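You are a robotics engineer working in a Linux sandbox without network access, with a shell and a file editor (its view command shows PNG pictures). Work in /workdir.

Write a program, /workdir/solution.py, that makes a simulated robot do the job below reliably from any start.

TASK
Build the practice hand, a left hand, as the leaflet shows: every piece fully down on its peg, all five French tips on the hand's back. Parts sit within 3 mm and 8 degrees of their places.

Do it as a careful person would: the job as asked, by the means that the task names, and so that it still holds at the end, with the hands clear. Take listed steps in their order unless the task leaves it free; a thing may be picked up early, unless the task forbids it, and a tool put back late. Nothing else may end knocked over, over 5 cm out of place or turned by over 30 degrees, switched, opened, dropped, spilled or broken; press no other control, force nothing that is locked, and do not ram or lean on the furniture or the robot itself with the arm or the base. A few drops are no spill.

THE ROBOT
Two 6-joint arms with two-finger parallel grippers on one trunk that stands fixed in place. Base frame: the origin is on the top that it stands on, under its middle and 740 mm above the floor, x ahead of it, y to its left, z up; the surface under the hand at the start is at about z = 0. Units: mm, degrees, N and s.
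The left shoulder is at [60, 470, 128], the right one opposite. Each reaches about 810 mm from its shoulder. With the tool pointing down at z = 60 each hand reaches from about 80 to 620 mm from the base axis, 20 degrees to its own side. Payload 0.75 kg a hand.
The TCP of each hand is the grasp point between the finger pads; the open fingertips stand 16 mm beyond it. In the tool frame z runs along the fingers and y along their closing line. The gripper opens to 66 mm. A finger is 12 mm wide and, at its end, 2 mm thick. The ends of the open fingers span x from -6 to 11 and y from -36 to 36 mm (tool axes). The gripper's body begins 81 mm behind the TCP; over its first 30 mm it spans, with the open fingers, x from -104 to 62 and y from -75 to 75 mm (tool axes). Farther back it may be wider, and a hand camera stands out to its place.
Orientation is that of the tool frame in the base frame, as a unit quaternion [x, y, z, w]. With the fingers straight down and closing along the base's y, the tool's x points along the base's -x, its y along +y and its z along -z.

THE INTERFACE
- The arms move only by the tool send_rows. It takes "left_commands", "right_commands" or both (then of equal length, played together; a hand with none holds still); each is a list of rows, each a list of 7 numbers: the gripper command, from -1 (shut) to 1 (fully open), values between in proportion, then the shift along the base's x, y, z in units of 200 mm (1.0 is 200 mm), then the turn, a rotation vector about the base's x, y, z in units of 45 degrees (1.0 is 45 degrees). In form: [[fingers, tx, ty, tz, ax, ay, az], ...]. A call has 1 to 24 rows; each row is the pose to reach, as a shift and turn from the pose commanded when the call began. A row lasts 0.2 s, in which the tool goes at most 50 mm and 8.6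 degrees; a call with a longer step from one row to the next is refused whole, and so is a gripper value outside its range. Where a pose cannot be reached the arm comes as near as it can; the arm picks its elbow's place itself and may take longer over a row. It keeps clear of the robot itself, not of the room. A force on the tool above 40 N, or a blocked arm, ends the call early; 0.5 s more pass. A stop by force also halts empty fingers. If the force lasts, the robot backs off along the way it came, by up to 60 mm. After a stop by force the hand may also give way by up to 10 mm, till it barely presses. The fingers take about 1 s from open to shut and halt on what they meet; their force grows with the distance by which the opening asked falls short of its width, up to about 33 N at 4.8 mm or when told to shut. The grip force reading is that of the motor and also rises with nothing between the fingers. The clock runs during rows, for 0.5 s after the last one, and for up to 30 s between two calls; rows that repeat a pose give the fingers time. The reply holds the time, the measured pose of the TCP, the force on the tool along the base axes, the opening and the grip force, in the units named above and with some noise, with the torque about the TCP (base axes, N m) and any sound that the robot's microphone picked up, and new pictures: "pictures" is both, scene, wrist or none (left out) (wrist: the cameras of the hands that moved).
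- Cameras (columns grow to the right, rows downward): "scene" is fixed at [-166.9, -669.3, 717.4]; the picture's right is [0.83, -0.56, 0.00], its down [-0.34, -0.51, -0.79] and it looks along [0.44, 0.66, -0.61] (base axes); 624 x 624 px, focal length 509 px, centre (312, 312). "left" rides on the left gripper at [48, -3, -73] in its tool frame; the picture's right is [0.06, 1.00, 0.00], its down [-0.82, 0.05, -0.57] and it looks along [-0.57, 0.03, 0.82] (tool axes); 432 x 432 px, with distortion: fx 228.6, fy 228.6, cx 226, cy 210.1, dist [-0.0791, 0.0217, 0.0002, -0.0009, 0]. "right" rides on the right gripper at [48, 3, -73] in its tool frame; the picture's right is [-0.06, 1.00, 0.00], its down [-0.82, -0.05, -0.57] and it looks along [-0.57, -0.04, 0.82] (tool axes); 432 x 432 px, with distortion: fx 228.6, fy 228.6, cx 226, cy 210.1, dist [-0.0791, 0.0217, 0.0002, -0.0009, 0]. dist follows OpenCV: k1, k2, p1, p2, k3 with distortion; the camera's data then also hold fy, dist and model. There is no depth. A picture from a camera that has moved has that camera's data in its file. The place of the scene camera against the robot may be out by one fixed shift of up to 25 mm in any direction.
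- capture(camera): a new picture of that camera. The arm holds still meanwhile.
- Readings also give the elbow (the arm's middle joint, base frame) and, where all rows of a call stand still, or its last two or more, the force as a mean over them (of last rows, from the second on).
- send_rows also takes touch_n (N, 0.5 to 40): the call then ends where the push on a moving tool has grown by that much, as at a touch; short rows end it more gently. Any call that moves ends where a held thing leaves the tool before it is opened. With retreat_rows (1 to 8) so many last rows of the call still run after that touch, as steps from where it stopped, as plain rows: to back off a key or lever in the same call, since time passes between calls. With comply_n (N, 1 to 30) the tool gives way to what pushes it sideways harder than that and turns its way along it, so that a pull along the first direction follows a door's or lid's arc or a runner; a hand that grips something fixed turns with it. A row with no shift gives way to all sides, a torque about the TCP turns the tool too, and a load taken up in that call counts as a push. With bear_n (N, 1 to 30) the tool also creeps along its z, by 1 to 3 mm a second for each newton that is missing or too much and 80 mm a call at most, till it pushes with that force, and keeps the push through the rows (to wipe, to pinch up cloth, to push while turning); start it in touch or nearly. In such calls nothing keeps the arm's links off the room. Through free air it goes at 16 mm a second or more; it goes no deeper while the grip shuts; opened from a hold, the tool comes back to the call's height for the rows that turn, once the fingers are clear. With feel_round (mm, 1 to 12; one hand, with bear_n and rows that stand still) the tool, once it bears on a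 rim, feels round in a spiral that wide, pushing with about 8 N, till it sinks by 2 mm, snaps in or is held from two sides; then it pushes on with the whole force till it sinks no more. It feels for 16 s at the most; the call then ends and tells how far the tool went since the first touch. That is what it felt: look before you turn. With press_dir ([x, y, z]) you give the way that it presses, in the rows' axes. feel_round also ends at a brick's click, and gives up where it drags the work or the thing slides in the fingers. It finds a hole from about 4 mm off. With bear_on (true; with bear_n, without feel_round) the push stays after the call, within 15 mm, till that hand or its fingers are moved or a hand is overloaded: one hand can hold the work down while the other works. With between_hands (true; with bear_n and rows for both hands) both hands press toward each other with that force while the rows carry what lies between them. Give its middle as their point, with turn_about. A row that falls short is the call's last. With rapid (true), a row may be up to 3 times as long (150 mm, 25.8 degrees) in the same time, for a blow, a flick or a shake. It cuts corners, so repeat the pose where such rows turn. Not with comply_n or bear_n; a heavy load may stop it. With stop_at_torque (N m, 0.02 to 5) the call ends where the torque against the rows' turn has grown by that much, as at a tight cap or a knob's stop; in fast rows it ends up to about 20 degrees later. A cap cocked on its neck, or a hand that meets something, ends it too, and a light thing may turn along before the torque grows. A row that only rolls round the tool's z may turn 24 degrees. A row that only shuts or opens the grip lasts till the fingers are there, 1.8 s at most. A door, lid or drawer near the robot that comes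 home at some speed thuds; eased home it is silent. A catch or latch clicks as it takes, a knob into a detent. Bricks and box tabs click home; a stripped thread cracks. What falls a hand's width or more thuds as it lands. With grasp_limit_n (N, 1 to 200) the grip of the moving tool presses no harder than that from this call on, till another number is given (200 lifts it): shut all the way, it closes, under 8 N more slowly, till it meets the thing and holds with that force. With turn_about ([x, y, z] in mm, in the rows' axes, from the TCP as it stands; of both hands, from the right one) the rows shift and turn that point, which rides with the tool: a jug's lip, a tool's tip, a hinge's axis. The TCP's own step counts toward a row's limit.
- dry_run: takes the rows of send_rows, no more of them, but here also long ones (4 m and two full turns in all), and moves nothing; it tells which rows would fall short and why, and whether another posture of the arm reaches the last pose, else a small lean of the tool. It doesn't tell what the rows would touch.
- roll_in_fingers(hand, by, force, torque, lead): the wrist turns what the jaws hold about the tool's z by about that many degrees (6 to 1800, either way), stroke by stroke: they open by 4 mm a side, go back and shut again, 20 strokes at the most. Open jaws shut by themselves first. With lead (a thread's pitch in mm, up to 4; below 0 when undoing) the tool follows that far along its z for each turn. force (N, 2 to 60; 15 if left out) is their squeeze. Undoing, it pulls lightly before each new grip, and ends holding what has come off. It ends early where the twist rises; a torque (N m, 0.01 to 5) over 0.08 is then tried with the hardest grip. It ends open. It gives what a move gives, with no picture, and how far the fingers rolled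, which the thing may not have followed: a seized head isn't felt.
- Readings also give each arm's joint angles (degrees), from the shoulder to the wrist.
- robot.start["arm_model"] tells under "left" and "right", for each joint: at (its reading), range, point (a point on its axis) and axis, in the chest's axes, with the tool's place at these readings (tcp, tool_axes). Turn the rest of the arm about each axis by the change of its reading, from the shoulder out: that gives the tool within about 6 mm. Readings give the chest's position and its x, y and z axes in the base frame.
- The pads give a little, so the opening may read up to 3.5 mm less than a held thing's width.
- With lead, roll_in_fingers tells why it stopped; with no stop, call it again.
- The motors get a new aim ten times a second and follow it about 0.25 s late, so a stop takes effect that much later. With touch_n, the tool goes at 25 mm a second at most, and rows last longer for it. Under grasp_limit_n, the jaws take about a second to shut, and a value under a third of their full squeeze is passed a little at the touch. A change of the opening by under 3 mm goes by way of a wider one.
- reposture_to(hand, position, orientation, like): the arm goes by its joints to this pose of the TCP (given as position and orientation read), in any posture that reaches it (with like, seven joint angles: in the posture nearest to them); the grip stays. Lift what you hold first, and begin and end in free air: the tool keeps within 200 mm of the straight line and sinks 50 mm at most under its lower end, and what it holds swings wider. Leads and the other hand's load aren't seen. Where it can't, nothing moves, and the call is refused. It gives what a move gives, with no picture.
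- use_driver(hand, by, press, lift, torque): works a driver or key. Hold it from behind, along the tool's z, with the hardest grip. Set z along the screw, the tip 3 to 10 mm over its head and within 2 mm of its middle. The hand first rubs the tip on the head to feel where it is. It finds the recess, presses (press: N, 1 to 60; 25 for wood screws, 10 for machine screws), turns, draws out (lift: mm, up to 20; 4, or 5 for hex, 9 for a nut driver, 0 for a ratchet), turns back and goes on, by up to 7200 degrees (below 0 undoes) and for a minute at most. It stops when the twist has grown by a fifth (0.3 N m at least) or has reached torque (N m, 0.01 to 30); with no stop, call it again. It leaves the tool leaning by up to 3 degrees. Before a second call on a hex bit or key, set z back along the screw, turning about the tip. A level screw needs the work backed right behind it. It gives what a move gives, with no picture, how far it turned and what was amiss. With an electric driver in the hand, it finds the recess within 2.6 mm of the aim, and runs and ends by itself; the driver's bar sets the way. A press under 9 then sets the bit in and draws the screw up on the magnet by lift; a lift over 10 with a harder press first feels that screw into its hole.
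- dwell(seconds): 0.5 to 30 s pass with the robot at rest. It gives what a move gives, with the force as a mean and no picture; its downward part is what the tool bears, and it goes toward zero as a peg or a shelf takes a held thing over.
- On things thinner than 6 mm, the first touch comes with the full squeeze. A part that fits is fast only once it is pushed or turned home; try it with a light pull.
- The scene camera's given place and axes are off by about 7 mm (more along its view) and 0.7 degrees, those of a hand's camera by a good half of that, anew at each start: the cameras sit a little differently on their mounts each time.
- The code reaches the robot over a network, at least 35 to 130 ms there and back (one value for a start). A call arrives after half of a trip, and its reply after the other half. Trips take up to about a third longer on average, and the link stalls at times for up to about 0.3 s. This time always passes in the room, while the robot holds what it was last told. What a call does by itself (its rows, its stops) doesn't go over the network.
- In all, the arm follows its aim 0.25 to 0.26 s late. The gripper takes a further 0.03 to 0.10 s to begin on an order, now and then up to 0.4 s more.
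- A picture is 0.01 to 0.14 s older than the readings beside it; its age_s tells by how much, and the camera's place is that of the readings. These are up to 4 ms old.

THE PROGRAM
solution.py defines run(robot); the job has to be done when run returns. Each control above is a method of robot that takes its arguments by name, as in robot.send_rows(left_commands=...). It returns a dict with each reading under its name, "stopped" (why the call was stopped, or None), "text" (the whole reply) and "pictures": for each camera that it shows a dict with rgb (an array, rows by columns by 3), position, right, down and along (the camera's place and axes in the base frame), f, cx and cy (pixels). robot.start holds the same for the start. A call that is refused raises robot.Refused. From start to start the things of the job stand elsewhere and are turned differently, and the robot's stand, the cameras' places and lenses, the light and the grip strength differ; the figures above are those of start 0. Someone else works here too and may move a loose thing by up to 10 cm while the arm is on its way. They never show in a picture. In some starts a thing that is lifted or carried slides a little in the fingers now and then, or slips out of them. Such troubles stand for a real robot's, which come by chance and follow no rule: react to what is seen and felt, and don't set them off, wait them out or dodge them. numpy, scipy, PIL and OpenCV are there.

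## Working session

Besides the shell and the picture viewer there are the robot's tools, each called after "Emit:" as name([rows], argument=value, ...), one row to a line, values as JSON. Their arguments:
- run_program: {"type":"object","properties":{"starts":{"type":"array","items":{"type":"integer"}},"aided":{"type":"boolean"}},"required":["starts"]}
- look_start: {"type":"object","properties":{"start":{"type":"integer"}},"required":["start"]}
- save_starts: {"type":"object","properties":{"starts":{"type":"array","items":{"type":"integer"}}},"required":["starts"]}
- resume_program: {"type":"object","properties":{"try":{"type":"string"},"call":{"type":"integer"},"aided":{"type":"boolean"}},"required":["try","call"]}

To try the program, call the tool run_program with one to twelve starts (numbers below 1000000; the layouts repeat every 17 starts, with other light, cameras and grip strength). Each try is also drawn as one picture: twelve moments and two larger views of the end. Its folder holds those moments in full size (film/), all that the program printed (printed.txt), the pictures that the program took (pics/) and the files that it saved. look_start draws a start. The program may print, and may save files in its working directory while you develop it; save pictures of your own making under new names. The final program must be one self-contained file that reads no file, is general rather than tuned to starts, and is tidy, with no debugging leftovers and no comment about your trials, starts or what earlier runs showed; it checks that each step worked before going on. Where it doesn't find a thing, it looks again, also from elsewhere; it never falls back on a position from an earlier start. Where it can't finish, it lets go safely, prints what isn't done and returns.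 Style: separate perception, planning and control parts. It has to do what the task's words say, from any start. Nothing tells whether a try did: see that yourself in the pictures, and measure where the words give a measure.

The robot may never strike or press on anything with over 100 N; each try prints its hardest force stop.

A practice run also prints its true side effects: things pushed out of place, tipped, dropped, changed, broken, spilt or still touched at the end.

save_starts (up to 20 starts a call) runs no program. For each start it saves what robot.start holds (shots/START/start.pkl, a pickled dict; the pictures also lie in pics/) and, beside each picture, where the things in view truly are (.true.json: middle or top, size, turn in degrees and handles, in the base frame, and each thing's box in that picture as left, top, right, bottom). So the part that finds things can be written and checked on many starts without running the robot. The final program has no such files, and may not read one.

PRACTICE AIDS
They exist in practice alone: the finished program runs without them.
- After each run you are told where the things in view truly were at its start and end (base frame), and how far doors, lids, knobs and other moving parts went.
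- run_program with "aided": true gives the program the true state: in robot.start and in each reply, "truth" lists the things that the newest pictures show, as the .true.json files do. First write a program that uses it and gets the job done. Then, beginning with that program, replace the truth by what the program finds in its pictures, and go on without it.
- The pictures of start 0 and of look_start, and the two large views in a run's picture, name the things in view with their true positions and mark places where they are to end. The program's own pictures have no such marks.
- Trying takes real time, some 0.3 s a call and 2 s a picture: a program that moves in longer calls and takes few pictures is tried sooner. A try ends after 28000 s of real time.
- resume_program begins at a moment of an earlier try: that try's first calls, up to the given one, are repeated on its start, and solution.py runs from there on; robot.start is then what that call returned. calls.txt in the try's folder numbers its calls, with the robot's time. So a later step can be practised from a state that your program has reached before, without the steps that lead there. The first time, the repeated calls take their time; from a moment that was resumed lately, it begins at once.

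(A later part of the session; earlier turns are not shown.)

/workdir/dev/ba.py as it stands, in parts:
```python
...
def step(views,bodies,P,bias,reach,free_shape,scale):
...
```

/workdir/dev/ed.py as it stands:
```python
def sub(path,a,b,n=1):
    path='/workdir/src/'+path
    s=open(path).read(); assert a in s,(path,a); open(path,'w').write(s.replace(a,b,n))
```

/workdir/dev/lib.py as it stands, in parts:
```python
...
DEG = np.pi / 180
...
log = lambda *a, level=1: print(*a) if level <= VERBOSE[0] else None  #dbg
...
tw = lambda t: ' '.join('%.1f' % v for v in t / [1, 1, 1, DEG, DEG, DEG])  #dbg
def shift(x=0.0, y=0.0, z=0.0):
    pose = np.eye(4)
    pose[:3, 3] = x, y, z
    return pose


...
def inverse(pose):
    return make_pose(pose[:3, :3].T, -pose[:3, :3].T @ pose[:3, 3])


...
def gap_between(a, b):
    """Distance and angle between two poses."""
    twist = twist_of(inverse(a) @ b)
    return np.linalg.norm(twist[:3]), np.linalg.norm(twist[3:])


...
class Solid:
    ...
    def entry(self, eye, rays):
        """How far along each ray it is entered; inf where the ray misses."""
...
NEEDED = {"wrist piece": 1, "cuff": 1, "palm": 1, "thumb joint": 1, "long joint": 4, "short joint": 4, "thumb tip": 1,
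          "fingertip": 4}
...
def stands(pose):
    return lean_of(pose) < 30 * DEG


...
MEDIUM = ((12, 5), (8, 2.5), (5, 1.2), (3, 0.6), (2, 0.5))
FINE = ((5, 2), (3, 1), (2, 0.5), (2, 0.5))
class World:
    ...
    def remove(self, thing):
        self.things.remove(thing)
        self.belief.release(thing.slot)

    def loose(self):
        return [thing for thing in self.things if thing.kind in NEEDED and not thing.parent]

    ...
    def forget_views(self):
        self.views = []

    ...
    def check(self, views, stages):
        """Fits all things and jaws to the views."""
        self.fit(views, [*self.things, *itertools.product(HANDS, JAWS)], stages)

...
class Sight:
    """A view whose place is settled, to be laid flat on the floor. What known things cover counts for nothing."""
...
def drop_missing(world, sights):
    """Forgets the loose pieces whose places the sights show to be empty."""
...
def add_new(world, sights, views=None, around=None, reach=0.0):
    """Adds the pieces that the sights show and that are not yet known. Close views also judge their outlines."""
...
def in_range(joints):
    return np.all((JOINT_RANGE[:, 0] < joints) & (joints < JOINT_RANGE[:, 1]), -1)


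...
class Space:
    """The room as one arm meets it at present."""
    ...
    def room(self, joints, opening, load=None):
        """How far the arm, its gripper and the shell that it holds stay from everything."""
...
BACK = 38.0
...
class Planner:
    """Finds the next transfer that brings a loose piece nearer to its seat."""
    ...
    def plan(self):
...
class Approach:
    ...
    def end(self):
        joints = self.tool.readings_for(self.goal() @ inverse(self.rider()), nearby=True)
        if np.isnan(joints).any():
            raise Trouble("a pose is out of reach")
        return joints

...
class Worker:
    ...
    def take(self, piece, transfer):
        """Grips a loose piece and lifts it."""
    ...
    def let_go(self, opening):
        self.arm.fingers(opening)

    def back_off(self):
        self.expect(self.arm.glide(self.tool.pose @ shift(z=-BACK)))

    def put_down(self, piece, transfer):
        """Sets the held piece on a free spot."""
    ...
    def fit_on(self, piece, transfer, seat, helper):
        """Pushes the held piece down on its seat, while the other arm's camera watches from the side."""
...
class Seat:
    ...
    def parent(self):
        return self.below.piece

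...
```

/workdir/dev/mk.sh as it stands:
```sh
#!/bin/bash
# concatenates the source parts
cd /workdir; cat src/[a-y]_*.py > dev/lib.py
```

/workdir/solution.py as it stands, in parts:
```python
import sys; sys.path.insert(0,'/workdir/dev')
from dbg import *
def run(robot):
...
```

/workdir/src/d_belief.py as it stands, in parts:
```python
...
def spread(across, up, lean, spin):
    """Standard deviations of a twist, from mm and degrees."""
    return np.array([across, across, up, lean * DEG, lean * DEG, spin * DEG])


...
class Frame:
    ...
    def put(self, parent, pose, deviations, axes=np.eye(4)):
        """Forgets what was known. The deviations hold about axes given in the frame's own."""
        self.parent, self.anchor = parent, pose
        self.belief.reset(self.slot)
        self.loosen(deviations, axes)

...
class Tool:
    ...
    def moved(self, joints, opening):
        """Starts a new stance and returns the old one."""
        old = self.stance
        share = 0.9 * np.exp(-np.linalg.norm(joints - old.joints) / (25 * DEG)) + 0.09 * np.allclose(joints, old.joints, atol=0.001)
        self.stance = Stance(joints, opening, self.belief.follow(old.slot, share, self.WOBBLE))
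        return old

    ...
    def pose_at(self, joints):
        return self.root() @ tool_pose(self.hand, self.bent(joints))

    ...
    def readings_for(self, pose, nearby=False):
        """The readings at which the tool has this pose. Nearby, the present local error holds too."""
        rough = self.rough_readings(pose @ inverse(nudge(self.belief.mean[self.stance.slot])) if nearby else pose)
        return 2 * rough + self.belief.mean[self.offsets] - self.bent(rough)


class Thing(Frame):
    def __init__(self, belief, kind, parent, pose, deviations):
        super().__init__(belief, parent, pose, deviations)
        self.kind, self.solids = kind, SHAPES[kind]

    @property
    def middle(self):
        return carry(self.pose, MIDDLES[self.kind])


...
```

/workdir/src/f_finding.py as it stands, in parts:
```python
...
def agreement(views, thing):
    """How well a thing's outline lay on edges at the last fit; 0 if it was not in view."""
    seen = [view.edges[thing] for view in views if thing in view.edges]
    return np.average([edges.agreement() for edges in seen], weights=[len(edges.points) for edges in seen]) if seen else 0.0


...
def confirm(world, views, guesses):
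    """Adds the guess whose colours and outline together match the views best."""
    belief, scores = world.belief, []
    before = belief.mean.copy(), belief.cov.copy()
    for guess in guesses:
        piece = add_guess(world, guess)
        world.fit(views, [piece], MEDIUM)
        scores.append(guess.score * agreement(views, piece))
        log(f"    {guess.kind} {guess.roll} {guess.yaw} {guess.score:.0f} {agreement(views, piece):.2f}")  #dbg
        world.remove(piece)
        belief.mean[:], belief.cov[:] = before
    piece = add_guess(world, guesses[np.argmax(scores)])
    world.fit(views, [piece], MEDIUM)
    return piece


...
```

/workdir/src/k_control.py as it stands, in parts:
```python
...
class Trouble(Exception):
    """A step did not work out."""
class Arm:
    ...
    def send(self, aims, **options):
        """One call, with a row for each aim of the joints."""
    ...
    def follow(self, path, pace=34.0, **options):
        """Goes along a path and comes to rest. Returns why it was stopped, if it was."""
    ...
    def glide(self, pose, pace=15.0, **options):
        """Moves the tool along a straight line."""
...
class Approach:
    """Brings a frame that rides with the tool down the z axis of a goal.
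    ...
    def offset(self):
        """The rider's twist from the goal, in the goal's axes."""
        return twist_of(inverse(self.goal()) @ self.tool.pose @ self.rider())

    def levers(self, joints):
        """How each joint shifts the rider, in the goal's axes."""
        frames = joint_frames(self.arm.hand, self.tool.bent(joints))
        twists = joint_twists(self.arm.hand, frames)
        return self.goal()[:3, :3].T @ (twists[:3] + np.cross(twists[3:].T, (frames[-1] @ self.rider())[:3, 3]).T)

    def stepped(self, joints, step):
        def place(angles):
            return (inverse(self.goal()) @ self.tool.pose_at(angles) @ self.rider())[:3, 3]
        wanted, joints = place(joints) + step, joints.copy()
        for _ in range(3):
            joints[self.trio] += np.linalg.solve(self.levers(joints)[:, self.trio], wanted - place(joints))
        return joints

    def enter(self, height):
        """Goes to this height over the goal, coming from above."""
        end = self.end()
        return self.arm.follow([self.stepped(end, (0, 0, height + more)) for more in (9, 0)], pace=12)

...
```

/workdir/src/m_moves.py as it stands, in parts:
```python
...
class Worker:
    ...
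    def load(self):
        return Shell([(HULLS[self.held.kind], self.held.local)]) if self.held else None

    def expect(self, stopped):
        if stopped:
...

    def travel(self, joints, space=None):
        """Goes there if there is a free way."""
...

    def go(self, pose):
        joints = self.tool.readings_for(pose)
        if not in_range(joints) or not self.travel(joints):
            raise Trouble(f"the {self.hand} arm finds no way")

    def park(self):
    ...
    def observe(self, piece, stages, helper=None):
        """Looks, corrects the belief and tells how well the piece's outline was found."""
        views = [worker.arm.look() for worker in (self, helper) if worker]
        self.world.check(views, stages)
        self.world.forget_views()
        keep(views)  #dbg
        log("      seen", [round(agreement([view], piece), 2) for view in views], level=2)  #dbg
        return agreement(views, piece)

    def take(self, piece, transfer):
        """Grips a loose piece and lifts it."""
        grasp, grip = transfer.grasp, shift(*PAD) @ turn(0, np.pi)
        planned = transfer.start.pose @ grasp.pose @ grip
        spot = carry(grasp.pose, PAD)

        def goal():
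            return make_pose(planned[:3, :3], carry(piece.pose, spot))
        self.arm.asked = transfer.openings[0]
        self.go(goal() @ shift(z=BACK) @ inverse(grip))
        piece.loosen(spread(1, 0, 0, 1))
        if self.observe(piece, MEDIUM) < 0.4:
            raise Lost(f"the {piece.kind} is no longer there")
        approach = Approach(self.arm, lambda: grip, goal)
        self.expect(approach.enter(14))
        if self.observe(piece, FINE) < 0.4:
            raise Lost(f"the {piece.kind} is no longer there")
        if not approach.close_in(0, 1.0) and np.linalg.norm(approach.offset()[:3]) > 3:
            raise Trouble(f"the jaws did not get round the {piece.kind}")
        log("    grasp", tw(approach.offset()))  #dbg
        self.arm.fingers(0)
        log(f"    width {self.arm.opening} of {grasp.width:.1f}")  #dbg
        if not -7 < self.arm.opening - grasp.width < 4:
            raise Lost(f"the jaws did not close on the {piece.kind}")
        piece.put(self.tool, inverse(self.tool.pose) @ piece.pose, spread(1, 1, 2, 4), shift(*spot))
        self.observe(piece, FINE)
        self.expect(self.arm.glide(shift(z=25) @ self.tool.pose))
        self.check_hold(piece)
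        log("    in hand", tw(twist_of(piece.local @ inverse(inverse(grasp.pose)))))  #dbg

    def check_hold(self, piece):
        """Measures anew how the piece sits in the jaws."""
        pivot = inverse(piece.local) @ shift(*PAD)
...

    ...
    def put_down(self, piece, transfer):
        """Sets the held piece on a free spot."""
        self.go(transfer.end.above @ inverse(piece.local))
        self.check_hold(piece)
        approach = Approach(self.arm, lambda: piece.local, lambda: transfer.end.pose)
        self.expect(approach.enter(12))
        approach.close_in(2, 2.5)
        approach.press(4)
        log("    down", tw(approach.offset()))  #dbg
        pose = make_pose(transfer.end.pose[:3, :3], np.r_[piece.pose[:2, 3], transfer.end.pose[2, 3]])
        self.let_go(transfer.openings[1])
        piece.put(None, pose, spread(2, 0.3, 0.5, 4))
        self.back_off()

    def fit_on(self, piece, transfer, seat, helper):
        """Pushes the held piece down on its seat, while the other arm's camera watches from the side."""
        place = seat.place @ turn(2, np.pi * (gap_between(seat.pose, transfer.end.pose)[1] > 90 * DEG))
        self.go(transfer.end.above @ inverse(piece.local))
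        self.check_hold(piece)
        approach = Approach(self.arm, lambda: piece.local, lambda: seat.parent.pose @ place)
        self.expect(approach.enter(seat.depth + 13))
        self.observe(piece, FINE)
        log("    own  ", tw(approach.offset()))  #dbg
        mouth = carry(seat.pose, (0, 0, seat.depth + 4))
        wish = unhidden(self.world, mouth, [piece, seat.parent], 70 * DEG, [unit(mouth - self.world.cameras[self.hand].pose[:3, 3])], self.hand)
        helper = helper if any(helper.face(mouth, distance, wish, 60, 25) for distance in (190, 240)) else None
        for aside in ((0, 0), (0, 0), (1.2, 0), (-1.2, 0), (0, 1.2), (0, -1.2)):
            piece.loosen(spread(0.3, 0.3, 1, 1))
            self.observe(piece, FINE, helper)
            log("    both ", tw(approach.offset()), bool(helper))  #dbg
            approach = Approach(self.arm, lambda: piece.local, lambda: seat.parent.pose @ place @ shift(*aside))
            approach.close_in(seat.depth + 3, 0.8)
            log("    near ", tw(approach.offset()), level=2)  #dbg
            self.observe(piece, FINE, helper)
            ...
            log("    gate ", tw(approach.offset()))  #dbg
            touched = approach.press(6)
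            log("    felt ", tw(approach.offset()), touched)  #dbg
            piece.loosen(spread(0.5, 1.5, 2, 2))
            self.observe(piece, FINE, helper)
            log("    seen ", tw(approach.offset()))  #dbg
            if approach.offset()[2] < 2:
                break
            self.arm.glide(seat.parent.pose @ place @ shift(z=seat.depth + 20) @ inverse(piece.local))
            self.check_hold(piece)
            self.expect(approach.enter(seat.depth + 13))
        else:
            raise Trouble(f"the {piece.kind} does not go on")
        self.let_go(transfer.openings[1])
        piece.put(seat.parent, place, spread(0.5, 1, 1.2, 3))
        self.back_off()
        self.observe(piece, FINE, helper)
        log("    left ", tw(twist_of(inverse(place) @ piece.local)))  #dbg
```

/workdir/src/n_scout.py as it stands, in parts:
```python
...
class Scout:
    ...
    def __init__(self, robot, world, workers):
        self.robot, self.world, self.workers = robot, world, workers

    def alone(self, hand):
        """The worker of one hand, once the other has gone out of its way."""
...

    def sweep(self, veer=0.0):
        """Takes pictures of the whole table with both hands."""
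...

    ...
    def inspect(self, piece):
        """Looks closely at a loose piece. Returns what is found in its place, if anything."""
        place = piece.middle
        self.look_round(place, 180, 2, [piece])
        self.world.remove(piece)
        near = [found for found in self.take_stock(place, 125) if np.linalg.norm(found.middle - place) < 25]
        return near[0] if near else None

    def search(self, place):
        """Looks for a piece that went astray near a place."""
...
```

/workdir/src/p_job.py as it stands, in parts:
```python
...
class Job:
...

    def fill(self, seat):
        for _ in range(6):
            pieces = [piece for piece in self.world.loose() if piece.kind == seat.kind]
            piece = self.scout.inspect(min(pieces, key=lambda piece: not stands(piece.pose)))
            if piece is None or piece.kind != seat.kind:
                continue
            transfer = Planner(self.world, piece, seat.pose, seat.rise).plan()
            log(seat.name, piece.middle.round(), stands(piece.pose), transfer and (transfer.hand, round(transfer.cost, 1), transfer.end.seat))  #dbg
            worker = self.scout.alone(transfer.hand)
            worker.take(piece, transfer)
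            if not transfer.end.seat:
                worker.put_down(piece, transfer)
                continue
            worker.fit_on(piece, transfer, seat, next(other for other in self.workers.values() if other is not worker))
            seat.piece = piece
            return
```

```bash
cd /workdir/dev; python - <<'E'
from ed import sub
s=open('../src/p_job.py').read()
s=s[:s.index('    def fill(')]+'''    def find(self, kind):
        """A loose piece of this kind, freshly looked at; or None."""
        world, scout = self.world, self.scout
        pieces = [piece for piece in world.loose() if piece.kind == kind]
        if not pieces:
            doubtful = [piece for piece in world.loose() if not piece.inspected]
            if doubtful:
                scout.inspect(min(doubtful, key=lambda piece: stands(piece.pose)))
            else:
                scout.search_everywhere()
            return None
        piece = min(pieces, key=lambda piece: (piece.failures, not stands(piece.pose), not piece.inspected))
        place, found = piece.middle, scout.inspect(piece)
        if found is None and len(world.things) < len(NEEDED_ALL) + 2:
            scout.search(place)
        return found if found and found.kind == kind else None

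    def advance(self, seat):
        """Brings a piece onto the seat, or a step nearer to it."""
        piece = self.find(seat.kind)
        transfer = piece and Planner(self.world, piece, seat.pose, seat.rise).plan()
        if piece:  #dbg
            log(seat.name, piece.middle.round(), stands(piece.pose), transfer and (transfer.hand, f"{transfer.cost:.1f}", transfer.end.seat))  #dbg
        if not transfer:
            if piece:
                piece.failures += 1
            return
        worker = self.scout.alone(transfer.hand)
        try:
            worker.take(piece, transfer)
            if transfer.end.seat:
                worker.fit_on(piece, transfer, seat, next(other for other in self.workers.values() if other is not worker))
                seat.piece = piece
            else:
                worker.put_down(piece, transfer)
        except Trouble as trouble:
            print(f"{seat.name}: {trouble}")
            self.recover(worker, piece, transfer)

    def recover(self, worker, piece, transfer):
        place = piece.middle
        self.world.remove(piece)
        worker.let_go(transfer.openings[0])
        worker.back_off()
        self.scout.search(place)

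    def fill(self, seat):
        for _ in range(14):
            if seat.piece is None:
                self.advance(seat)
'''
s=s.replace("len(NEEDED_ALL) + 2","sum(NEEDED.values()) + 2")
open('../src/p_job.py','w').write(s)
sub('d_belief.py','''class Thing(Frame):
''','''class Thing(Frame):
    inspected, failures = False, 0

''')
sub('n_scout.py','''        return near[0] if near else None
''','''        for found in near:
            found.inspected, found.failures = True, piece.failures
        return near[0] if near else None
''')
s=open('../src/n_scout.py').read().rstrip('\n')+'''

    def search_everywhere(self):
        """Looks over the whole table again, from other sides."""
        self.sweeps += 1
        self.sweep(self.sweeps * 70 * DEG)
        self.world.check(self.world.views, MEDIUM)
        sights = [Sight(self.world, view) for view in self.world.views]
        drop_missing(self.world, sights)
        add_new(self.world, sights)
        self.world.forget_views()


'''
s=s.replace("self.robot, self.world, self.workers = robot, world, workers","self.robot, self.world, self.workers, self.sweeps = robot, world, workers, 0")
open('../src/n_scout.py','w').write(s)
E
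./mk.sh
```

```text
(no output)
```

Emit:
resume_program(try="015_start4", call=49, aided=true)

```text
start 4: the program ran to its end; ended at 535 s after 340 calls; force stops 0; side effects: none; picture: runs/017_start4/film.png
truly, at the start (base frame, mm): wrist piece middle [262.0, -62.0, 37.0], turned 35.0 degrees; gold cuff middle [163.0, -215.0, 12.0], turned -173.0 degrees; palm piece middle [326.0, -195.0, 56.0], turned 98.0 degrees; long finger joint middle [209.0, 355.0, 24.0], turned -85.0 degrees; short finger joint middle [208.0, 285.0, 22.0], turned -110.0 degrees; fingertip middle [382.0, 104.0, 22.0], turned 49.0 degrees; long finger joint middle [465.0, -119.0, 30.0], turned 41.0 degrees; short finger joint middle [403.0, 270.0, 22.0], turned 172.0 degrees; fingertip middle [279.0, 304.0, 22.0], turned 151.0 degrees; long finger joint middle [189.0, -81.0, 30.0], turned 30.0 degrees; short finger joint middle [204.0, 63.0, 22.0], turned 161.0 degrees; fingertip middle [276.0, -144.0, 22.0], turned 27.0 degrees; long finger joint middle [365.0, 277.0, 30.0], turned 0.0 degrees; short finger joint middle [400.0, 381.0, 16.0], turned 160.0 degrees; fingertip middle [452.0, 215.0, 22.0], turned -68.0 degrees; thumb joint middle [280.0, 57.0, 26.0], turned 74.0 degrees
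truly, at the end (base frame, mm): wrist piece middle [375.0, -10.0, 55.0], turned 90.0 degrees; gold cuff middle [376.0, -8.0, 30.0], turned -90.0 degrees; palm piece middle [375.0, 0.0, 118.0], turned 90.0 degrees; long finger joint middle [209.0, 355.0, 24.0], turned -85.0 degrees; short finger joint middle [208.0, 285.0, 22.0], turned -110.0 degrees; fingertip middle [382.0, 104.0, 22.0], turned 49.0 degrees; long finger joint middle [375.0, -49.0, 165.0], turned 89.0 degrees; short finger joint middle [403.0, 270.0, 22.0], turned 172.0 degrees; fingertip middle [279.0, 304.0, 22.0], turned 151.0 degrees; long finger joint middle [189.0, -81.0, 30.0], turned 30.0 degrees; short finger joint middle [204.0, 63.0, 22.0], turned 161.0 degrees; fingertip middle [276.0, -144.0, 22.0], turned 27.0 degrees; long finger joint middle [376.0, -24.0, 175.0], turned 89.0 degrees; short finger joint middle [400.0, 381.0, 16.0], turned 160.0 degrees; fingertip middle [452.0, 215.0, 22.0], turned -68.0 degrees; thumb joint middle [376.0, 53.0, 130.0], turned 90.0 degrees
0.2 0.4 0.8
[38]     felt  2.8 0.7 17.6 -0.2 -0.2 0.6 True
[39]     seen  2.9 0.8 17.4 0.0 0.8 0.6
[41]     both  -0.0 0.9 20.8 0.5 0.7 -0.0 True
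[42]     gate  -0.6 0.3 13.2 0.4 0.7 -0.1
[42]     felt  -0.4 0.5 0.1 0.2 0.4 -0.2 True
[43]     seen  0.4 0.0 0.0 0.3 0.4 -0.3
[44]     left  0.1 0.1 -0.2 0.2 -0.2 -0.2
t 332.2 34
saved state 227
[44]     thumb joint None 72 1979 0.82
[44]     long joint None 20 1402 0.32
[45] thumb joint [277.  57.  23.] True ('left', '1.0', True)
thumb joint: the left arm finds no way
[45]     thumb joint None 72 970 0.76
[45]     long joint None 72 730 0.32
[46]     thumb joint None 76 2002 0.84
[46]     long joint None 0 1417 0.35
[47] thumb joint [277.  57.  23.] True ('left', '1.1', True)
[49]     grasp -0.4 0.2 0.6 -0.7 0.1 -0.3
[49]     width 18.3 of 20.5
[51]     in hand 1.9 -0.0 0.7 0.4 0.7 0.6
[53]     own   -2.3 0.6 28.9 0.7 -1.4 0.9
[54]     both  -2.0 0.8 26.6 0.2 -1.7 0.9 True
[55]     gate  0.1 0.2 14.6 -0.5 -1.4 1.0
[55]     felt  3.6 -1.7 1.4 -1.2 -0.2 0.8 True
[56]     seen  1.7 -2.1 1.9 -1.6 0.2 0.9
[57]     left  -0.0 -0.4 0.4 1.7 0.9 -0.3
t 418.5 45
saved state 281
[57]     long joint None 44 835 0.89
[57]     thumb joint None 80 737 0.46
[57]     thumb tip None 180 713 0.37
[57]     thumb joint 0 84 691 0.32
[57]     thumb tip 180 80 690 0.24
[58] little finger's long joint [ 461. -119.   27.] True ('right', '0.7', True)
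[60]     grasp -0.3 -0.6 0.3 -0.2 -0.0 -0.0
[60]     width 15.7 of 17.5
[62]     in hand -0.9 -0.1 1.7 -0.5 2.0 -1.4
[64]     own   2.1 -1.1 26.9 0.9 0.2 1.8
[65]     both  1.2 -0.9 26.1 0.7 -0.5 1.7 True
[66]     gate  -0.1 0.1 12.0 0.1 -0.6 1.3
[66]     felt  -0.1 -0.6 -0.4 -0.6 -1.1 0.2 False
[67]     seen  0.2 -0.2 0.1 -0.3 -1.3 -0.1
[68]     left  -0.2 0.0 0.0 0.4 -0.3 0.2
t 464.1 49
saved state 321
[68]     long joint None -8 1468 0.71
[69] ring finger's long joint [362. 277.  27.] True ('left', '1.7', True)
[71]     grasp 0.3 0.2 1.0 -0.4 0.4 -0.1
[71]     width 15.9 of 17.8
[73]     in hand 0.6 0.0 0.8 0.0 0.1 0.7
[75]     own   -2.5 1.8 19.0 -0.2 0.1 -0.4
[76]     both  -1.9 1.6 19.7 -0.3 0.2 0.8 True
[77]     gate  -0.1 -0.2 14.3 -0.7 0.6 1.8
[77]     felt  0.5 -0.7 10.0 -0.7 0.3 1.8 True
[78]     seen  -1.1 -0.8 10.7 -0.8 0.6 3.0
[80]     both  -2.8 0.8 24.3 -0.0 1.4 -2.3 True
[81]     gate  0.2 -0.4 12.7 0.1 0.4 -1.6
[81]     felt  -0.3 -1.0 -0.5 0.1 0.3 -1.1 False
[82]     seen  -1.0 -0.6 -0.3 -0.2 0.0 0.1
[83]     left  -0.1 -0.1 -0.0 0.1 -0.2 -1.3
t 535.0 54
saved state 389
```

```bash
cd /workdir; ls runs/017_start4 | tr '\n' ' ' | cut -c1-300; echo; grep -v "^\[[0-9]*\]     [a-z]* [a-z]* \(None\|[0-9]\)" runs/017_start4/full.txt | sed -n 1,135p | cut -c1-110
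```

```text
calls.txt film film.png full.txt pics printed.txt solution.py state120.pkl state161.pkl state227.pkl state281.pkl state321.pkl state389.pkl v001.jpg v002.jpg v003.jpg v004.jpg v005.jpg v006.jpg v007.jpg v008.jpg v009.jpg v010.jpg v011.jpg v012.jpg v013.jpg v014.jpg v015.jpg v016.jpg v017.jpg v018.jp

[1] wrist piece [259. -62.  30.] True ('right', '0.4', True)
[2]       seen [np.float64(0.02)]
[4] wrist piece [269. -34.  30.] True ('right', '0.4', True)
[5]       seen [np.float64(0.87)]
[6]       seen [np.float64(0.85)]
[6]     grasp 0.0 0.4 -0.6 0.1 -0.4 0.0
[6]     width 37.1 of 39.8
[7]       seen [np.float64(0.8)]
[8]       seen [np.float64(0.81)]
[9]       seen [np.float64(0.84)]
[10]       seen [np.float64(0.85)]
[10]     own   1.0 -1.2 30.3 0.5 0.9 0.7
[11]       seen [np.float64(0.82), np.float64(0.84)]
[11]       -0.33 0.48 -1.7
[11]       -0.91 1.01 -2.1
[11]     near  -0.9 1.1 18.8 0.7 1.1 1.1
[12]       seen [np.float64(0.83), np.float64(0.88)]
[12]     seen  -0.1 0.7 19.2 0.7 1.2 0.9
[12]       -0.08 0.72 -0.3
[12]       -0.95 1.08 -0.6
[12]       -2.09 1.58 -0.9
[12]     gate  -1.1 0.8 17.8 0.7 1.1 0.9
[12]     felt  -1.0 0.7 13.8 0.7 1.0 0.9 True
[13]       seen [np.float64(0.81), np.float64(0.81)]
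[13]     seen  -0.2 0.1 14.1 0.5 1.0 0.8
[14]       seen [np.float64(0.86)]
[15]       seen [np.float64(0.48), np.float64(0.41)]
[15]       -0.30 0.53 8.9
[15]       -0.55 0.59 0.9
[15]       -0.78 -0.22 -0.8
[15]       -0.51 -0.46 -0.9
[15]     near  -0.5 -0.5 20.1 0.2 -0.1 -0.1
[16]       seen [np.float64(0.49), np.float64(0.44)]
[16]       -0.25 -0.25 -0.0
[16]     gate  -0.3 -0.2 19.5 0.2 -0.4 -0.2
[16]     felt  -1.0 0.7 5.0 -0.0 -0.7 -0.2 True
[17]       seen [np.float64(0.83), np.float64(0.75)]
[17]     seen  -0.2 0.2 1.7 -0.0 1.3 0.0
[18]       seen [np.float64(0.86), np.float64(0.75)]
[18]     left  -0.1 -0.1 -0.0 0.0 -0.1 0.2
[18]     cuff None 8 2393 0.90
[19] cuff [ 160. -216.   11.] True ('right', '1.2', True)
[20]       seen [np.float64(0.85)]
[21]       seen [np.float64(0.82)]
[21]       -0.86 -0.04 14.0
[21]       -0.57 -0.61 4.9
[21]       -0.34 0.10 1.7
[21]       -0.24 0.15 0.8
[21]     grasp -0.2 0.2 0.8 1.0 -0.0 0.6
[21]     width 52.5 of 53.0
[22]       seen [np.float64(0.8)]
[23]       seen [np.float64(0.88)]
[23]     in hand -0.0 -0.1 0.7 -0.6 -0.3 0.8
[24]       seen [np.float64(0.88)]
[25]       seen [np.float64(0.73)]
[25]     own   2.0 -0.0 13.1 0.3 0.5 0.6
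[26]       seen [np.float64(0.89), np.float64(0.69)]
[26]       -0.21 0.25 2.0
[26]       -0.34 0.39 1.7
[26]       -0.15 0.25 1.6
[26]       -0.63 0.62 -0.4
[26]       -0.34 0.28 -1.1
[26]     near  -0.3 0.3 1.9 0.5 1.0 0.4
[27]       seen [np.float64(0.7), np.float64(0.77)]
[27]       -0.32 0.15 0.2
[27]     gate  -0.3 0.1 1.7 0.6 0.9 0.5
[28]       seen [np.float64(0.75), np.float64(0.78)]
[29]       seen [np.float64(0.72), np.float64(0.75)]
[29]     palm None 100 8821 0.89
[30] palm [ 323. -197.   52.] True ('right', '1.0', True)
[31]       seen [np.float64(0.9)]
[32]       seen [np.float64(0.88)]
[32]       -1.38 0.75 14.2
[32]       -0.08 -0.96 1.8
[32]       -0.41 -0.10 0.1
[32]     grasp -0.4 -0.1 0.1 -0.3 -0.0 0.5
[32]     width 24.6 of 29.2
[33]       seen [np.float64(0.85)]
[34]       seen [np.float64(0.85)]
[35]       seen [np.float64(0.77)]
[36]       seen [np.float64(0.75)]
[36]     own   1.9 -1.1 23.5 -0.1 -0.0 0.6
[37]       seen [np.float64(0.75), np.float64(0.83)]
[38]       seen [np.float64(0.76), np.float64(0.8)]
[38]       -0.23 0.56 1.6
[38]       -0.50 0.84 -0.3
[38]       -0.49 0.84 -0.2
[38]       -1.07 1.22 -0.2
[38]       -1.14 1.10 1.1
[38]     gate  -0.1 1.9 18.9 0.2 0.4 0.8
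[39]       seen [np.float64(0.77), np.float64(0.82)]
[40]       seen [np.float64(0.77)]
[41]       seen [np.float64(0.76), np.float64(0.82)]
[41]     both  -0.0 0.9 20.8 0.5 0.7 -0.0 True
[41]       -0.00 0.86 -0.2
[41]       -1.15 1.21 -0.0
[41]       -1.52 0.98 -0.1
[41]       -0.90 0.67 0.1
[41]       -0.90 0.67 0.1
[41]     near  -0.8 0.4 17.7 0.3 0.6 -0.1
[42]       seen [np.float64(0.75), np.float64(0.84)]
[42]     seen  -0.0 0.2 17.7 0.4 0.7 -0.1
[42]       -0.02 0.23 -1.8
[42]       -1.01 0.77 -2.7
[42]       -1.01 0.57 -3.7
[42]       -0.40 0.09 -5.4
[42]     gate  -0.6 0.3 13.2 0.4 0.7 -0.1
[42]     felt  -0.4 0.5 0.1 0.2 0.4 -0.2 True
[43]       seen [np.float64(0.76), np.float64(0.84)]
[44]       seen [np.float64(0.88), np.float64(0.84)]
[45] thumb joint [277.  57.  23.] True ('left', '1.0', True)
[47] thumb joint [277.  57.  23.] True ('left', '1.1', True)
[48]       seen [np.float64(0.82)]
[49]       seen [np.float64(0.86)]
[49]       -0.03 -0.47 2.1
[49]       -0.35 0.17 0.6
[49]     grasp -0.4 0.2 0.6 -0.7 0.1 -0.3
[49]     width 18.3 of 20.5
[50]       seen [np.float64(0.81)]
[51]       seen [np.float64(0.92)]
[52]       seen [np.float64(0.82)]
[53]       seen [np.float64(0.79)]
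[53]     own   -2.3 0.6 28.9 0.7 -1.4 0.9
[54]       seen [np.float64(0.8), np.float64(0.71)]
[54]     both  -2.0 0.8 26.6 0.2 -1.7 0.9 True
[54]       -2.04 0.80 11.6
[54]       -0.76 -0.03 9.1
[55]       seen [np.float64(0.86), np.float64(0.77)]
[56]       seen [np.float64(0.85), np.float64(0.66)]
[57]       seen [np.float64(0.89), np.float64(0.73)]
[57]     left  -0.0 -0.4 0.4 1.7 0.9 -0.3
[58] little finger's long joint [ 461. -119.   27.] True ('right', '0.7', True)
[59]       seen [np.float64(0.86)]
[60]       seen [np.float64(0.85)]
[60]       -0.40 -0.85 13.8
```

View /workdir/runs/017_start4/film.png

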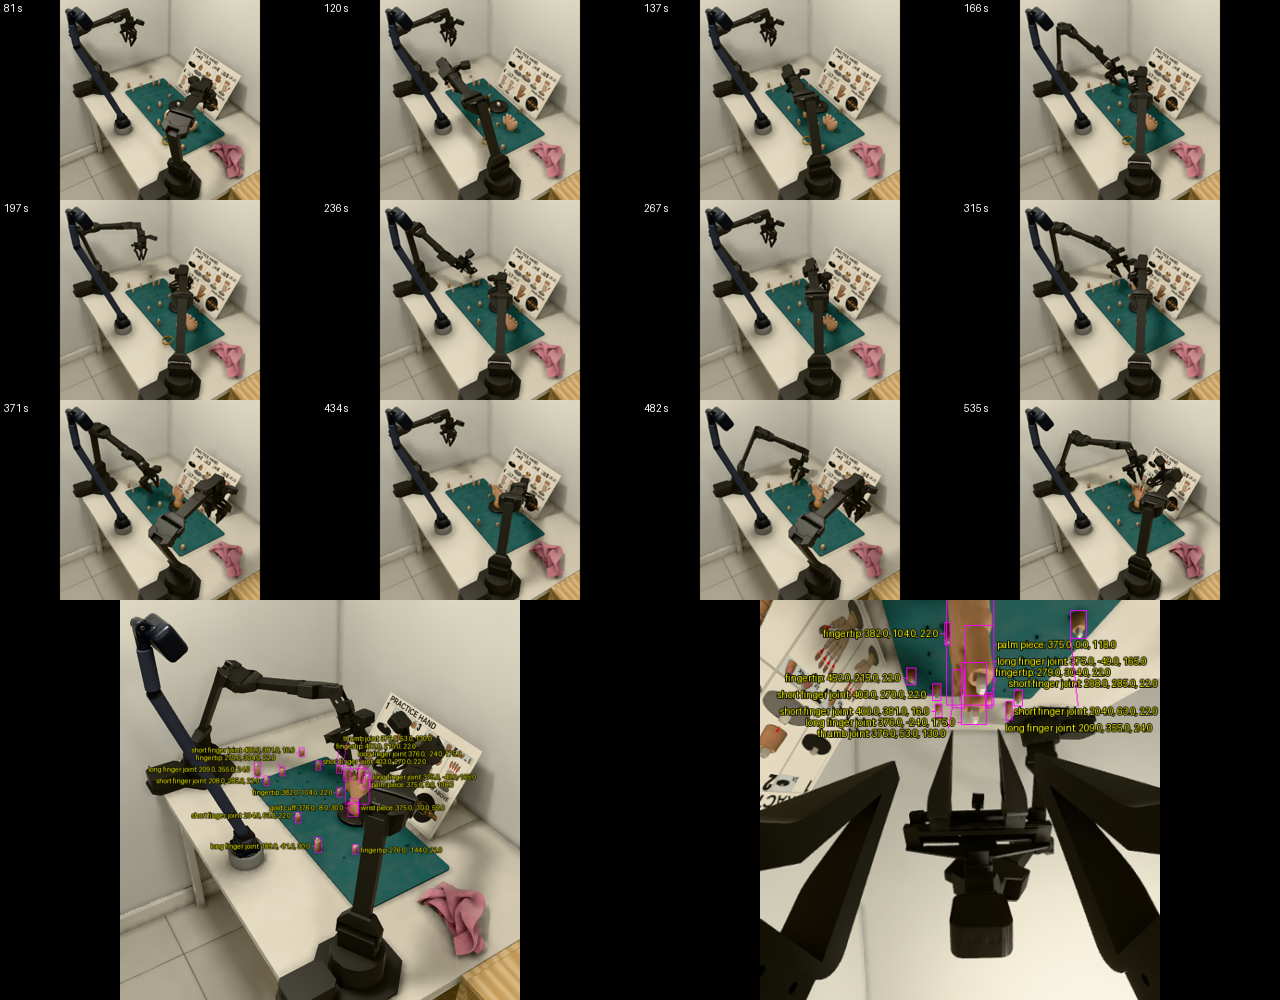

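```bash
cd /workdir/dev; python - <<'E'
from ed import sub
sub('d_belief.py',"share = 0.9 * np.exp(-np.linalg.norm(joints - old.joints) / (25 * DEG)) + 0.09 * np.allclose(joints, old.joints, atol=0.001)","share = 0.995 * np.exp(-(np.linalg.norm(joints - old.joints) / (22 * DEG)) ** 1.5)")
s=open('../src/k_control.py').read()
a=s.index('    def enter(self'); 
s=s[:a]+'''    def entry(self, height):
        """The joint angles from which the three joints lead down to the goal."""
        return self.stepped(self.end(), (0, 0, height))

    def askew(self):
        """The angle by which the rider would miss the goal, coming from here."""
        arrival = self.tool.pose_at(self.stepped(self.arm.joints, -self.offset()[:3]))
        return gap_between(arrival, self.tool.pose_at(self.end()))[1]

    def inch(self, step, force):
        """Shifts the rider by a step. Says whether it met something."""
        arm, before, aim = self.arm, self.arm.joints, self.arm.aim
        count = int(np.linalg.norm(step) / 4) + 1
        changes = np.array([self.stepped(before, np.multiply(step, n / count)) - before for n in range(1, count + 1)])
        back = changes[-1] * arm.lead < 0
        slight = back & (abs(changes[-1]) * np.linalg.norm(self.levers(before) * [[1], [1], [0.2]], axis=0) < 0.3)
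        lead0 = arm.lead.copy()  #dbg
        arm.lead = np.where(back & ~slight, np.sign(changes[-1]), arm.lead)
        jump = self.PLAY * arm.lead * (back & ~slight)
        stopped = arm.send(list(aim + jump + changes * ~slight), touch_n=force)["stopped"]
        if stopped:
            arm.aim = aim + jump + arm.joints - before
        log("INCH", arm.hand, int(bool(stopped)), *np.r_[before / DEG, lead0, changes[-1] * ~slight / DEG, jump / DEG, (arm.joints - before) / DEG].round(3), level=3)  #dbg
        return bool(stopped)

    def close_in(self, height, tolerance, slack=1.5):
        """Comes down to a height, centred within the tolerance. Says whether it got there."""
        touches = 0
        for _ in range(14):
            x, y, z = self.offset()[:3] - (0, 0, height)
            log(f"      {x:.2f} {y:.2f} {z:.1f}", level=2)  #dbg
            if np.hypot(x, y) < tolerance and -1.2 < z < slack:
                return True
            touches += self.inch((-0.7 * x, -0.7 * y, -0.6 * z if np.hypot(x, y) < 2 * tolerance else -0.4 * z), 7)
            if touches > 1:
                break
        return False

    def press(self, force):
        """Goes on to a little beyond the goal, till it meets something."""
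        return self.inch((0, 0, -self.offset()[2] - 2.5), force)


'''
open('../src/k_control.py','w').write(s)
s=open('../src/m_moves.py').read()
s=s.replace('''    def go(self, pose):
        joints = self.tool.readings_for(pose)
        if not in_range(joints) or not self.travel(joints):
            raise Trouble(f"the {self.hand} arm finds no way")
''','''    def go(self, joints):
        if not in_range(joints) or not self.travel(joints):
            log("    no way", (self.arm.joints / DEG).round(), (joints / DEG).round(), [Space(self.world, self.hand).room(q, self.arm.asked, self.load()) for q in (self.arm.joints, joints)])  #dbg
            raise Trouble(f"the {self.hand} arm finds no way")

    def line_up(self, approach, height):
        """Turns the tool till the approach will end square to its goal."""
        for _ in range(2):
            log(f"    askew {approach.askew() / DEG:.1f}", tw(approach.offset()), level=2)  #dbg
            if approach.askew() > 1.8 * DEG:
                self.expect(self.arm.follow([approach.entry(height)], pace=12))
''')
s=s.replace('''        self.go(goal() @ shift(z=BACK) @ inverse(grip))
''','''        approach = Approach(self.arm, lambda: grip, goal)
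        self.go(approach.entry(BACK))
''').replace('''        approach = Approach(self.arm, lambda: grip, goal)
        self.expect(approach.enter(14))
''','''        approach.close_in(12, 2, 4)
''')
s=s.replace('''        self.go(transfer.end.above @ inverse(piece.local))
        self.check_hold(piece)
        approach = Approach(self.arm, lambda: piece.local, lambda: transfer.end.pose)
        self.expect(approach.enter(12))
''','''        approach = Approach(self.arm, lambda: piece.local, lambda: transfer.end.pose)
        self.go(approach.entry(25))
        self.check_hold(piece)
        self.line_up(approach, 25)
''')
s=s.replace('''        self.go(transfer.end.above @ inverse(piece.local))
        self.check_hold(piece)
        approach = Approach(self.arm, lambda: piece.local, lambda: seat.parent.pose @ place)
        self.expect(approach.enter(seat.depth + 13))
        self.observe(piece, FINE)
''','''        approach = Approach(self.arm, lambda: piece.local, lambda: seat.parent.pose @ place)
        self.go(approach.entry(seat.rise))
        self.check_hold(piece)
        self.line_up(approach, seat.rise)
        approach.close_in(seat.depth + 12, 1.5, 4)
        self.observe(piece, FINE)
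''')
s=s.replace('''            self.arm.glide(seat.parent.pose @ place @ shift(z=seat.depth + 20) @ inverse(piece.local))
            self.check_hold(piece)
            self.expect(approach.enter(seat.depth + 13))
''','''            approach.inch((0, 0, seat.depth + 12 - approach.offset()[2]), 30)
''').replace("piece.put(seat.parent, place, spread(0.5, 1, 1.2, 3))","piece.put(seat.parent, seat.place, spread(0.5, 1, 1.2, 3))").replace("inverse(place) @ piece.local","inverse(seat.place) @ piece.local")
s=s.replace("[round(agreement([view], piece), 2) for view in views]","*[f\"{agreement([view], piece):.2f}\" for view in views]")
open('../src/m_moves.py','w').write(s)
sub('f_finding.py','{agreement(views, piece):.2f}")  #dbg','{agreement(views, piece):.2f}", level=2)  #dbg')
E
./mk.sh; sed -i 's/\[:6\]/[:17]/; s/^from dbg import \*/from dbg import *\nlib.VERBOSE[0]=0/' ../solution.py; cat ../solution.py
```

```text
import sys; sys.path.insert(0,'/workdir/dev')
from dbg import *
lib.VERBOSE[0]=0
def run(robot):
    spy,job=from_survey(robot,'/workdir/runs/015_start4/state49.pkl')
    try:
        for seat in sum(job.steps,[])[:17]:
            job.fill(seat); print('t',spy.clock,round(time.process_time())); save(spy,job)
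    except Exception: traceback.print_exc(file=sys.stdout)
```

```bash
cd /workdir/dev; python - <<'E'
from ed import sub
sub('m_moves.py','''        self.go(approach.entry(seat.rise))
        self.check_hold(piece)
        self.line_up(approach, seat.rise)
''','''        high = seat.depth + 27
        self.go(approach.entry(high) if seat.rise <= high + 1 else self.tool.readings_for(transfer.end.above @ inverse(piece.local)))
        self.check_hold(piece)
        if seat.rise > high + 1:
            self.expect(self.arm.glide(self.tool.pose_at(approach.entry(high)), touch_n=12))
        self.line_up(approach, high)
''')
E
./mk.sh
```

```text
(no output)
```

Emit:
resume_program(try="015_start4", call=49, aided=true)

```text
start 4: the program ran to its end; ended at 825 s after 574 calls; force stops 0; side effects: hand long is still touched; hand long is still touched; hand long is still touched; picture: runs/018_start4/film.png
truly, at the start (base frame, mm): wrist piece middle [262.0, -62.0, 37.0], turned 35.0 degrees; gold cuff middle [163.0, -215.0, 12.0], turned -173.0 degrees; palm piece middle [326.0, -195.0, 56.0], turned 98.0 degrees; long finger joint middle [209.0, 355.0, 24.0], turned -85.0 degrees; short finger joint middle [208.0, 285.0, 22.0], turned -110.0 degrees; fingertip middle [382.0, 104.0, 22.0], turned 49.0 degrees; long finger joint middle [465.0, -119.0, 30.0], turned 41.0 degrees; short finger joint middle [403.0, 270.0, 22.0], turned 172.0 degrees; fingertip middle [279.0, 304.0, 22.0], turned 151.0 degrees; long finger joint middle [189.0, -81.0, 30.0], turned 30.0 degrees; short finger joint middle [204.0, 63.0, 22.0], turned 161.0 degrees; fingertip middle [276.0, -144.0, 22.0], turned 27.0 degrees; long finger joint middle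 [365.0, 277.0, 30.0], turned 0.0 degrees; short finger joint middle [400.0, 381.0, 16.0], turned 160.0 degrees; fingertip middle [452.0, 215.0, 22.0], turned -68.0 degrees; thumb joint middle [280.0, 57.0, 26.0], turned 74.0 degrees
truly, at the end (base frame, mm): wrist piece middle [372.0, -11.0, 57.0], turned 90.0 degrees; gold cuff middle [375.0, -8.0, 31.0], turned -90.0 degrees; palm piece middle [362.0, -23.0, 120.0], turned -90.0 degrees; long finger joint middle [359.0, 15.0, 190.0], turned 94.0 degrees; short finger joint middle [208.0, 285.0, 22.0], turned -110.0 degrees; fingertip middle [382.0, 104.0, 22.0], turned 49.0 degrees; long finger joint middle [354.0, 26.0, 169.0], turned 87.0 degrees; short finger joint middle [403.0, 270.0, 22.0], turned 171.0 degrees; fingertip middle [279.0, 304.0, 22.0], turned 151.0 degrees; long finger joint middle [189.0, -81.0, 30.0], turned 30.0 degrees; short finger joint middle [204.0, 63.0, 22.0], turned 161.0 degrees; fingertip middle [276.0, -144.0, 22.0], turned 27.0 degrees; long finger joint middle [350.0, -3.0, 178.0], turned -89.0 degrees; short finger joint middle [400.0, 381.0, 16.0], turned 160.0 degrees; fingertip middle [452.0, 215.0, 22.0], turned -68.0 degrees; thumb joint middle [360.0, -76.0, 130.0], turned -85.0 degrees
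wrist piece: the wrist piece is no longer there
t 192.8 21
saved state 123
t 270.6 26
saved state 182
t 341.7 34
saved state 231
thumb joint: the right arm finds no way
t 474.1 43
saved state 317
t 539.1 48
saved state 361
ring finger's long joint: the long joint does not go on
Traceback (most recent call last):
  File "solution.py", line 8, in run
    job.fill(seat); print('t',spy.clock,round(time.process_time())); save(spy,job)
    ~~~~~~~~^^^^^^
  File "/workdir/dev/lib.py", line 2012, in fill
    self.advance(seat)
    ~~~~~~~~~~~~^^^^^^
  File "/workdir/dev/lib.py", line 1994, in advance
    worker.fit_on(piece, transfer, seat, next(other for other in self.workers.values() if other is not worker))
    ~~~~~~~~~~~~~^^^^^^^^^^^^^^^^^^^^^^^^^^^^^^^^^^^^^^^^^^^^^^^^^^^^^^^^^^^^^^^^^^^^^^^^^^^^^^^^^^^^^^^^^^^^^^
  File "/workdir/dev/lib.py", line 1802, in fit_on
    approach.close_in(seat.depth + 3, 0.8)
    ~~~~~~~~~~~~~~~~~^^^^^^^^^^^^^^^^^^^^^
  File "/workdir/dev/lib.py", line 1646, in close_in
    touches += self.inch((-0.7 * x, -0.7 * y, -0.6 * z if np.hypot(x, y) < 2 * tolerance else -0.4 * z), 7)
               ~~~~~~~~~^^^^^^^^^^^^^^^^^^^^^^^^^^^^^^^^^^^^^^^^^^^^^^^^^^^^^^^^^^^^^^^^^^^^^^^^^^^^^^^^^^^
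  File "/workdir/dev/lib.py", line 1632, in inch
    stopped = arm.send(list(aim + jump + changes * ~slight), touch_n=force)["stopped"]
              ~~~~~~~~^^^^^^^^^^^^^^^^^^^^^^^^^^^^^^^^^^^^^^^^^^^^^^^^^^^^^
  File "/workdir/dev/lib.py", line 1536, in send
    self.reply = self.robot.send_rows(**{self.hand + "_commands": np.array(rows, float).tolist()}, **options)
                 ~~~~~~~~~~~~~~~~~~~~^^^^^^^^^^^^^^^^^^^^^^^^^^^^^^^^^^^^^^^^^^^^^^^^^^^^^^^^^^^^^^^^^^^^^^^^
  File "/workdir/dev/dbg.py", line 31, in g
    s.n+=1; r=f(**a); s.truth=r.get('truth') or s.truth; s.clock=r.get('clock',s.clock); return r
              ~^^^^^
Refused: row 2 steps farther than a row can; nothing moved
```

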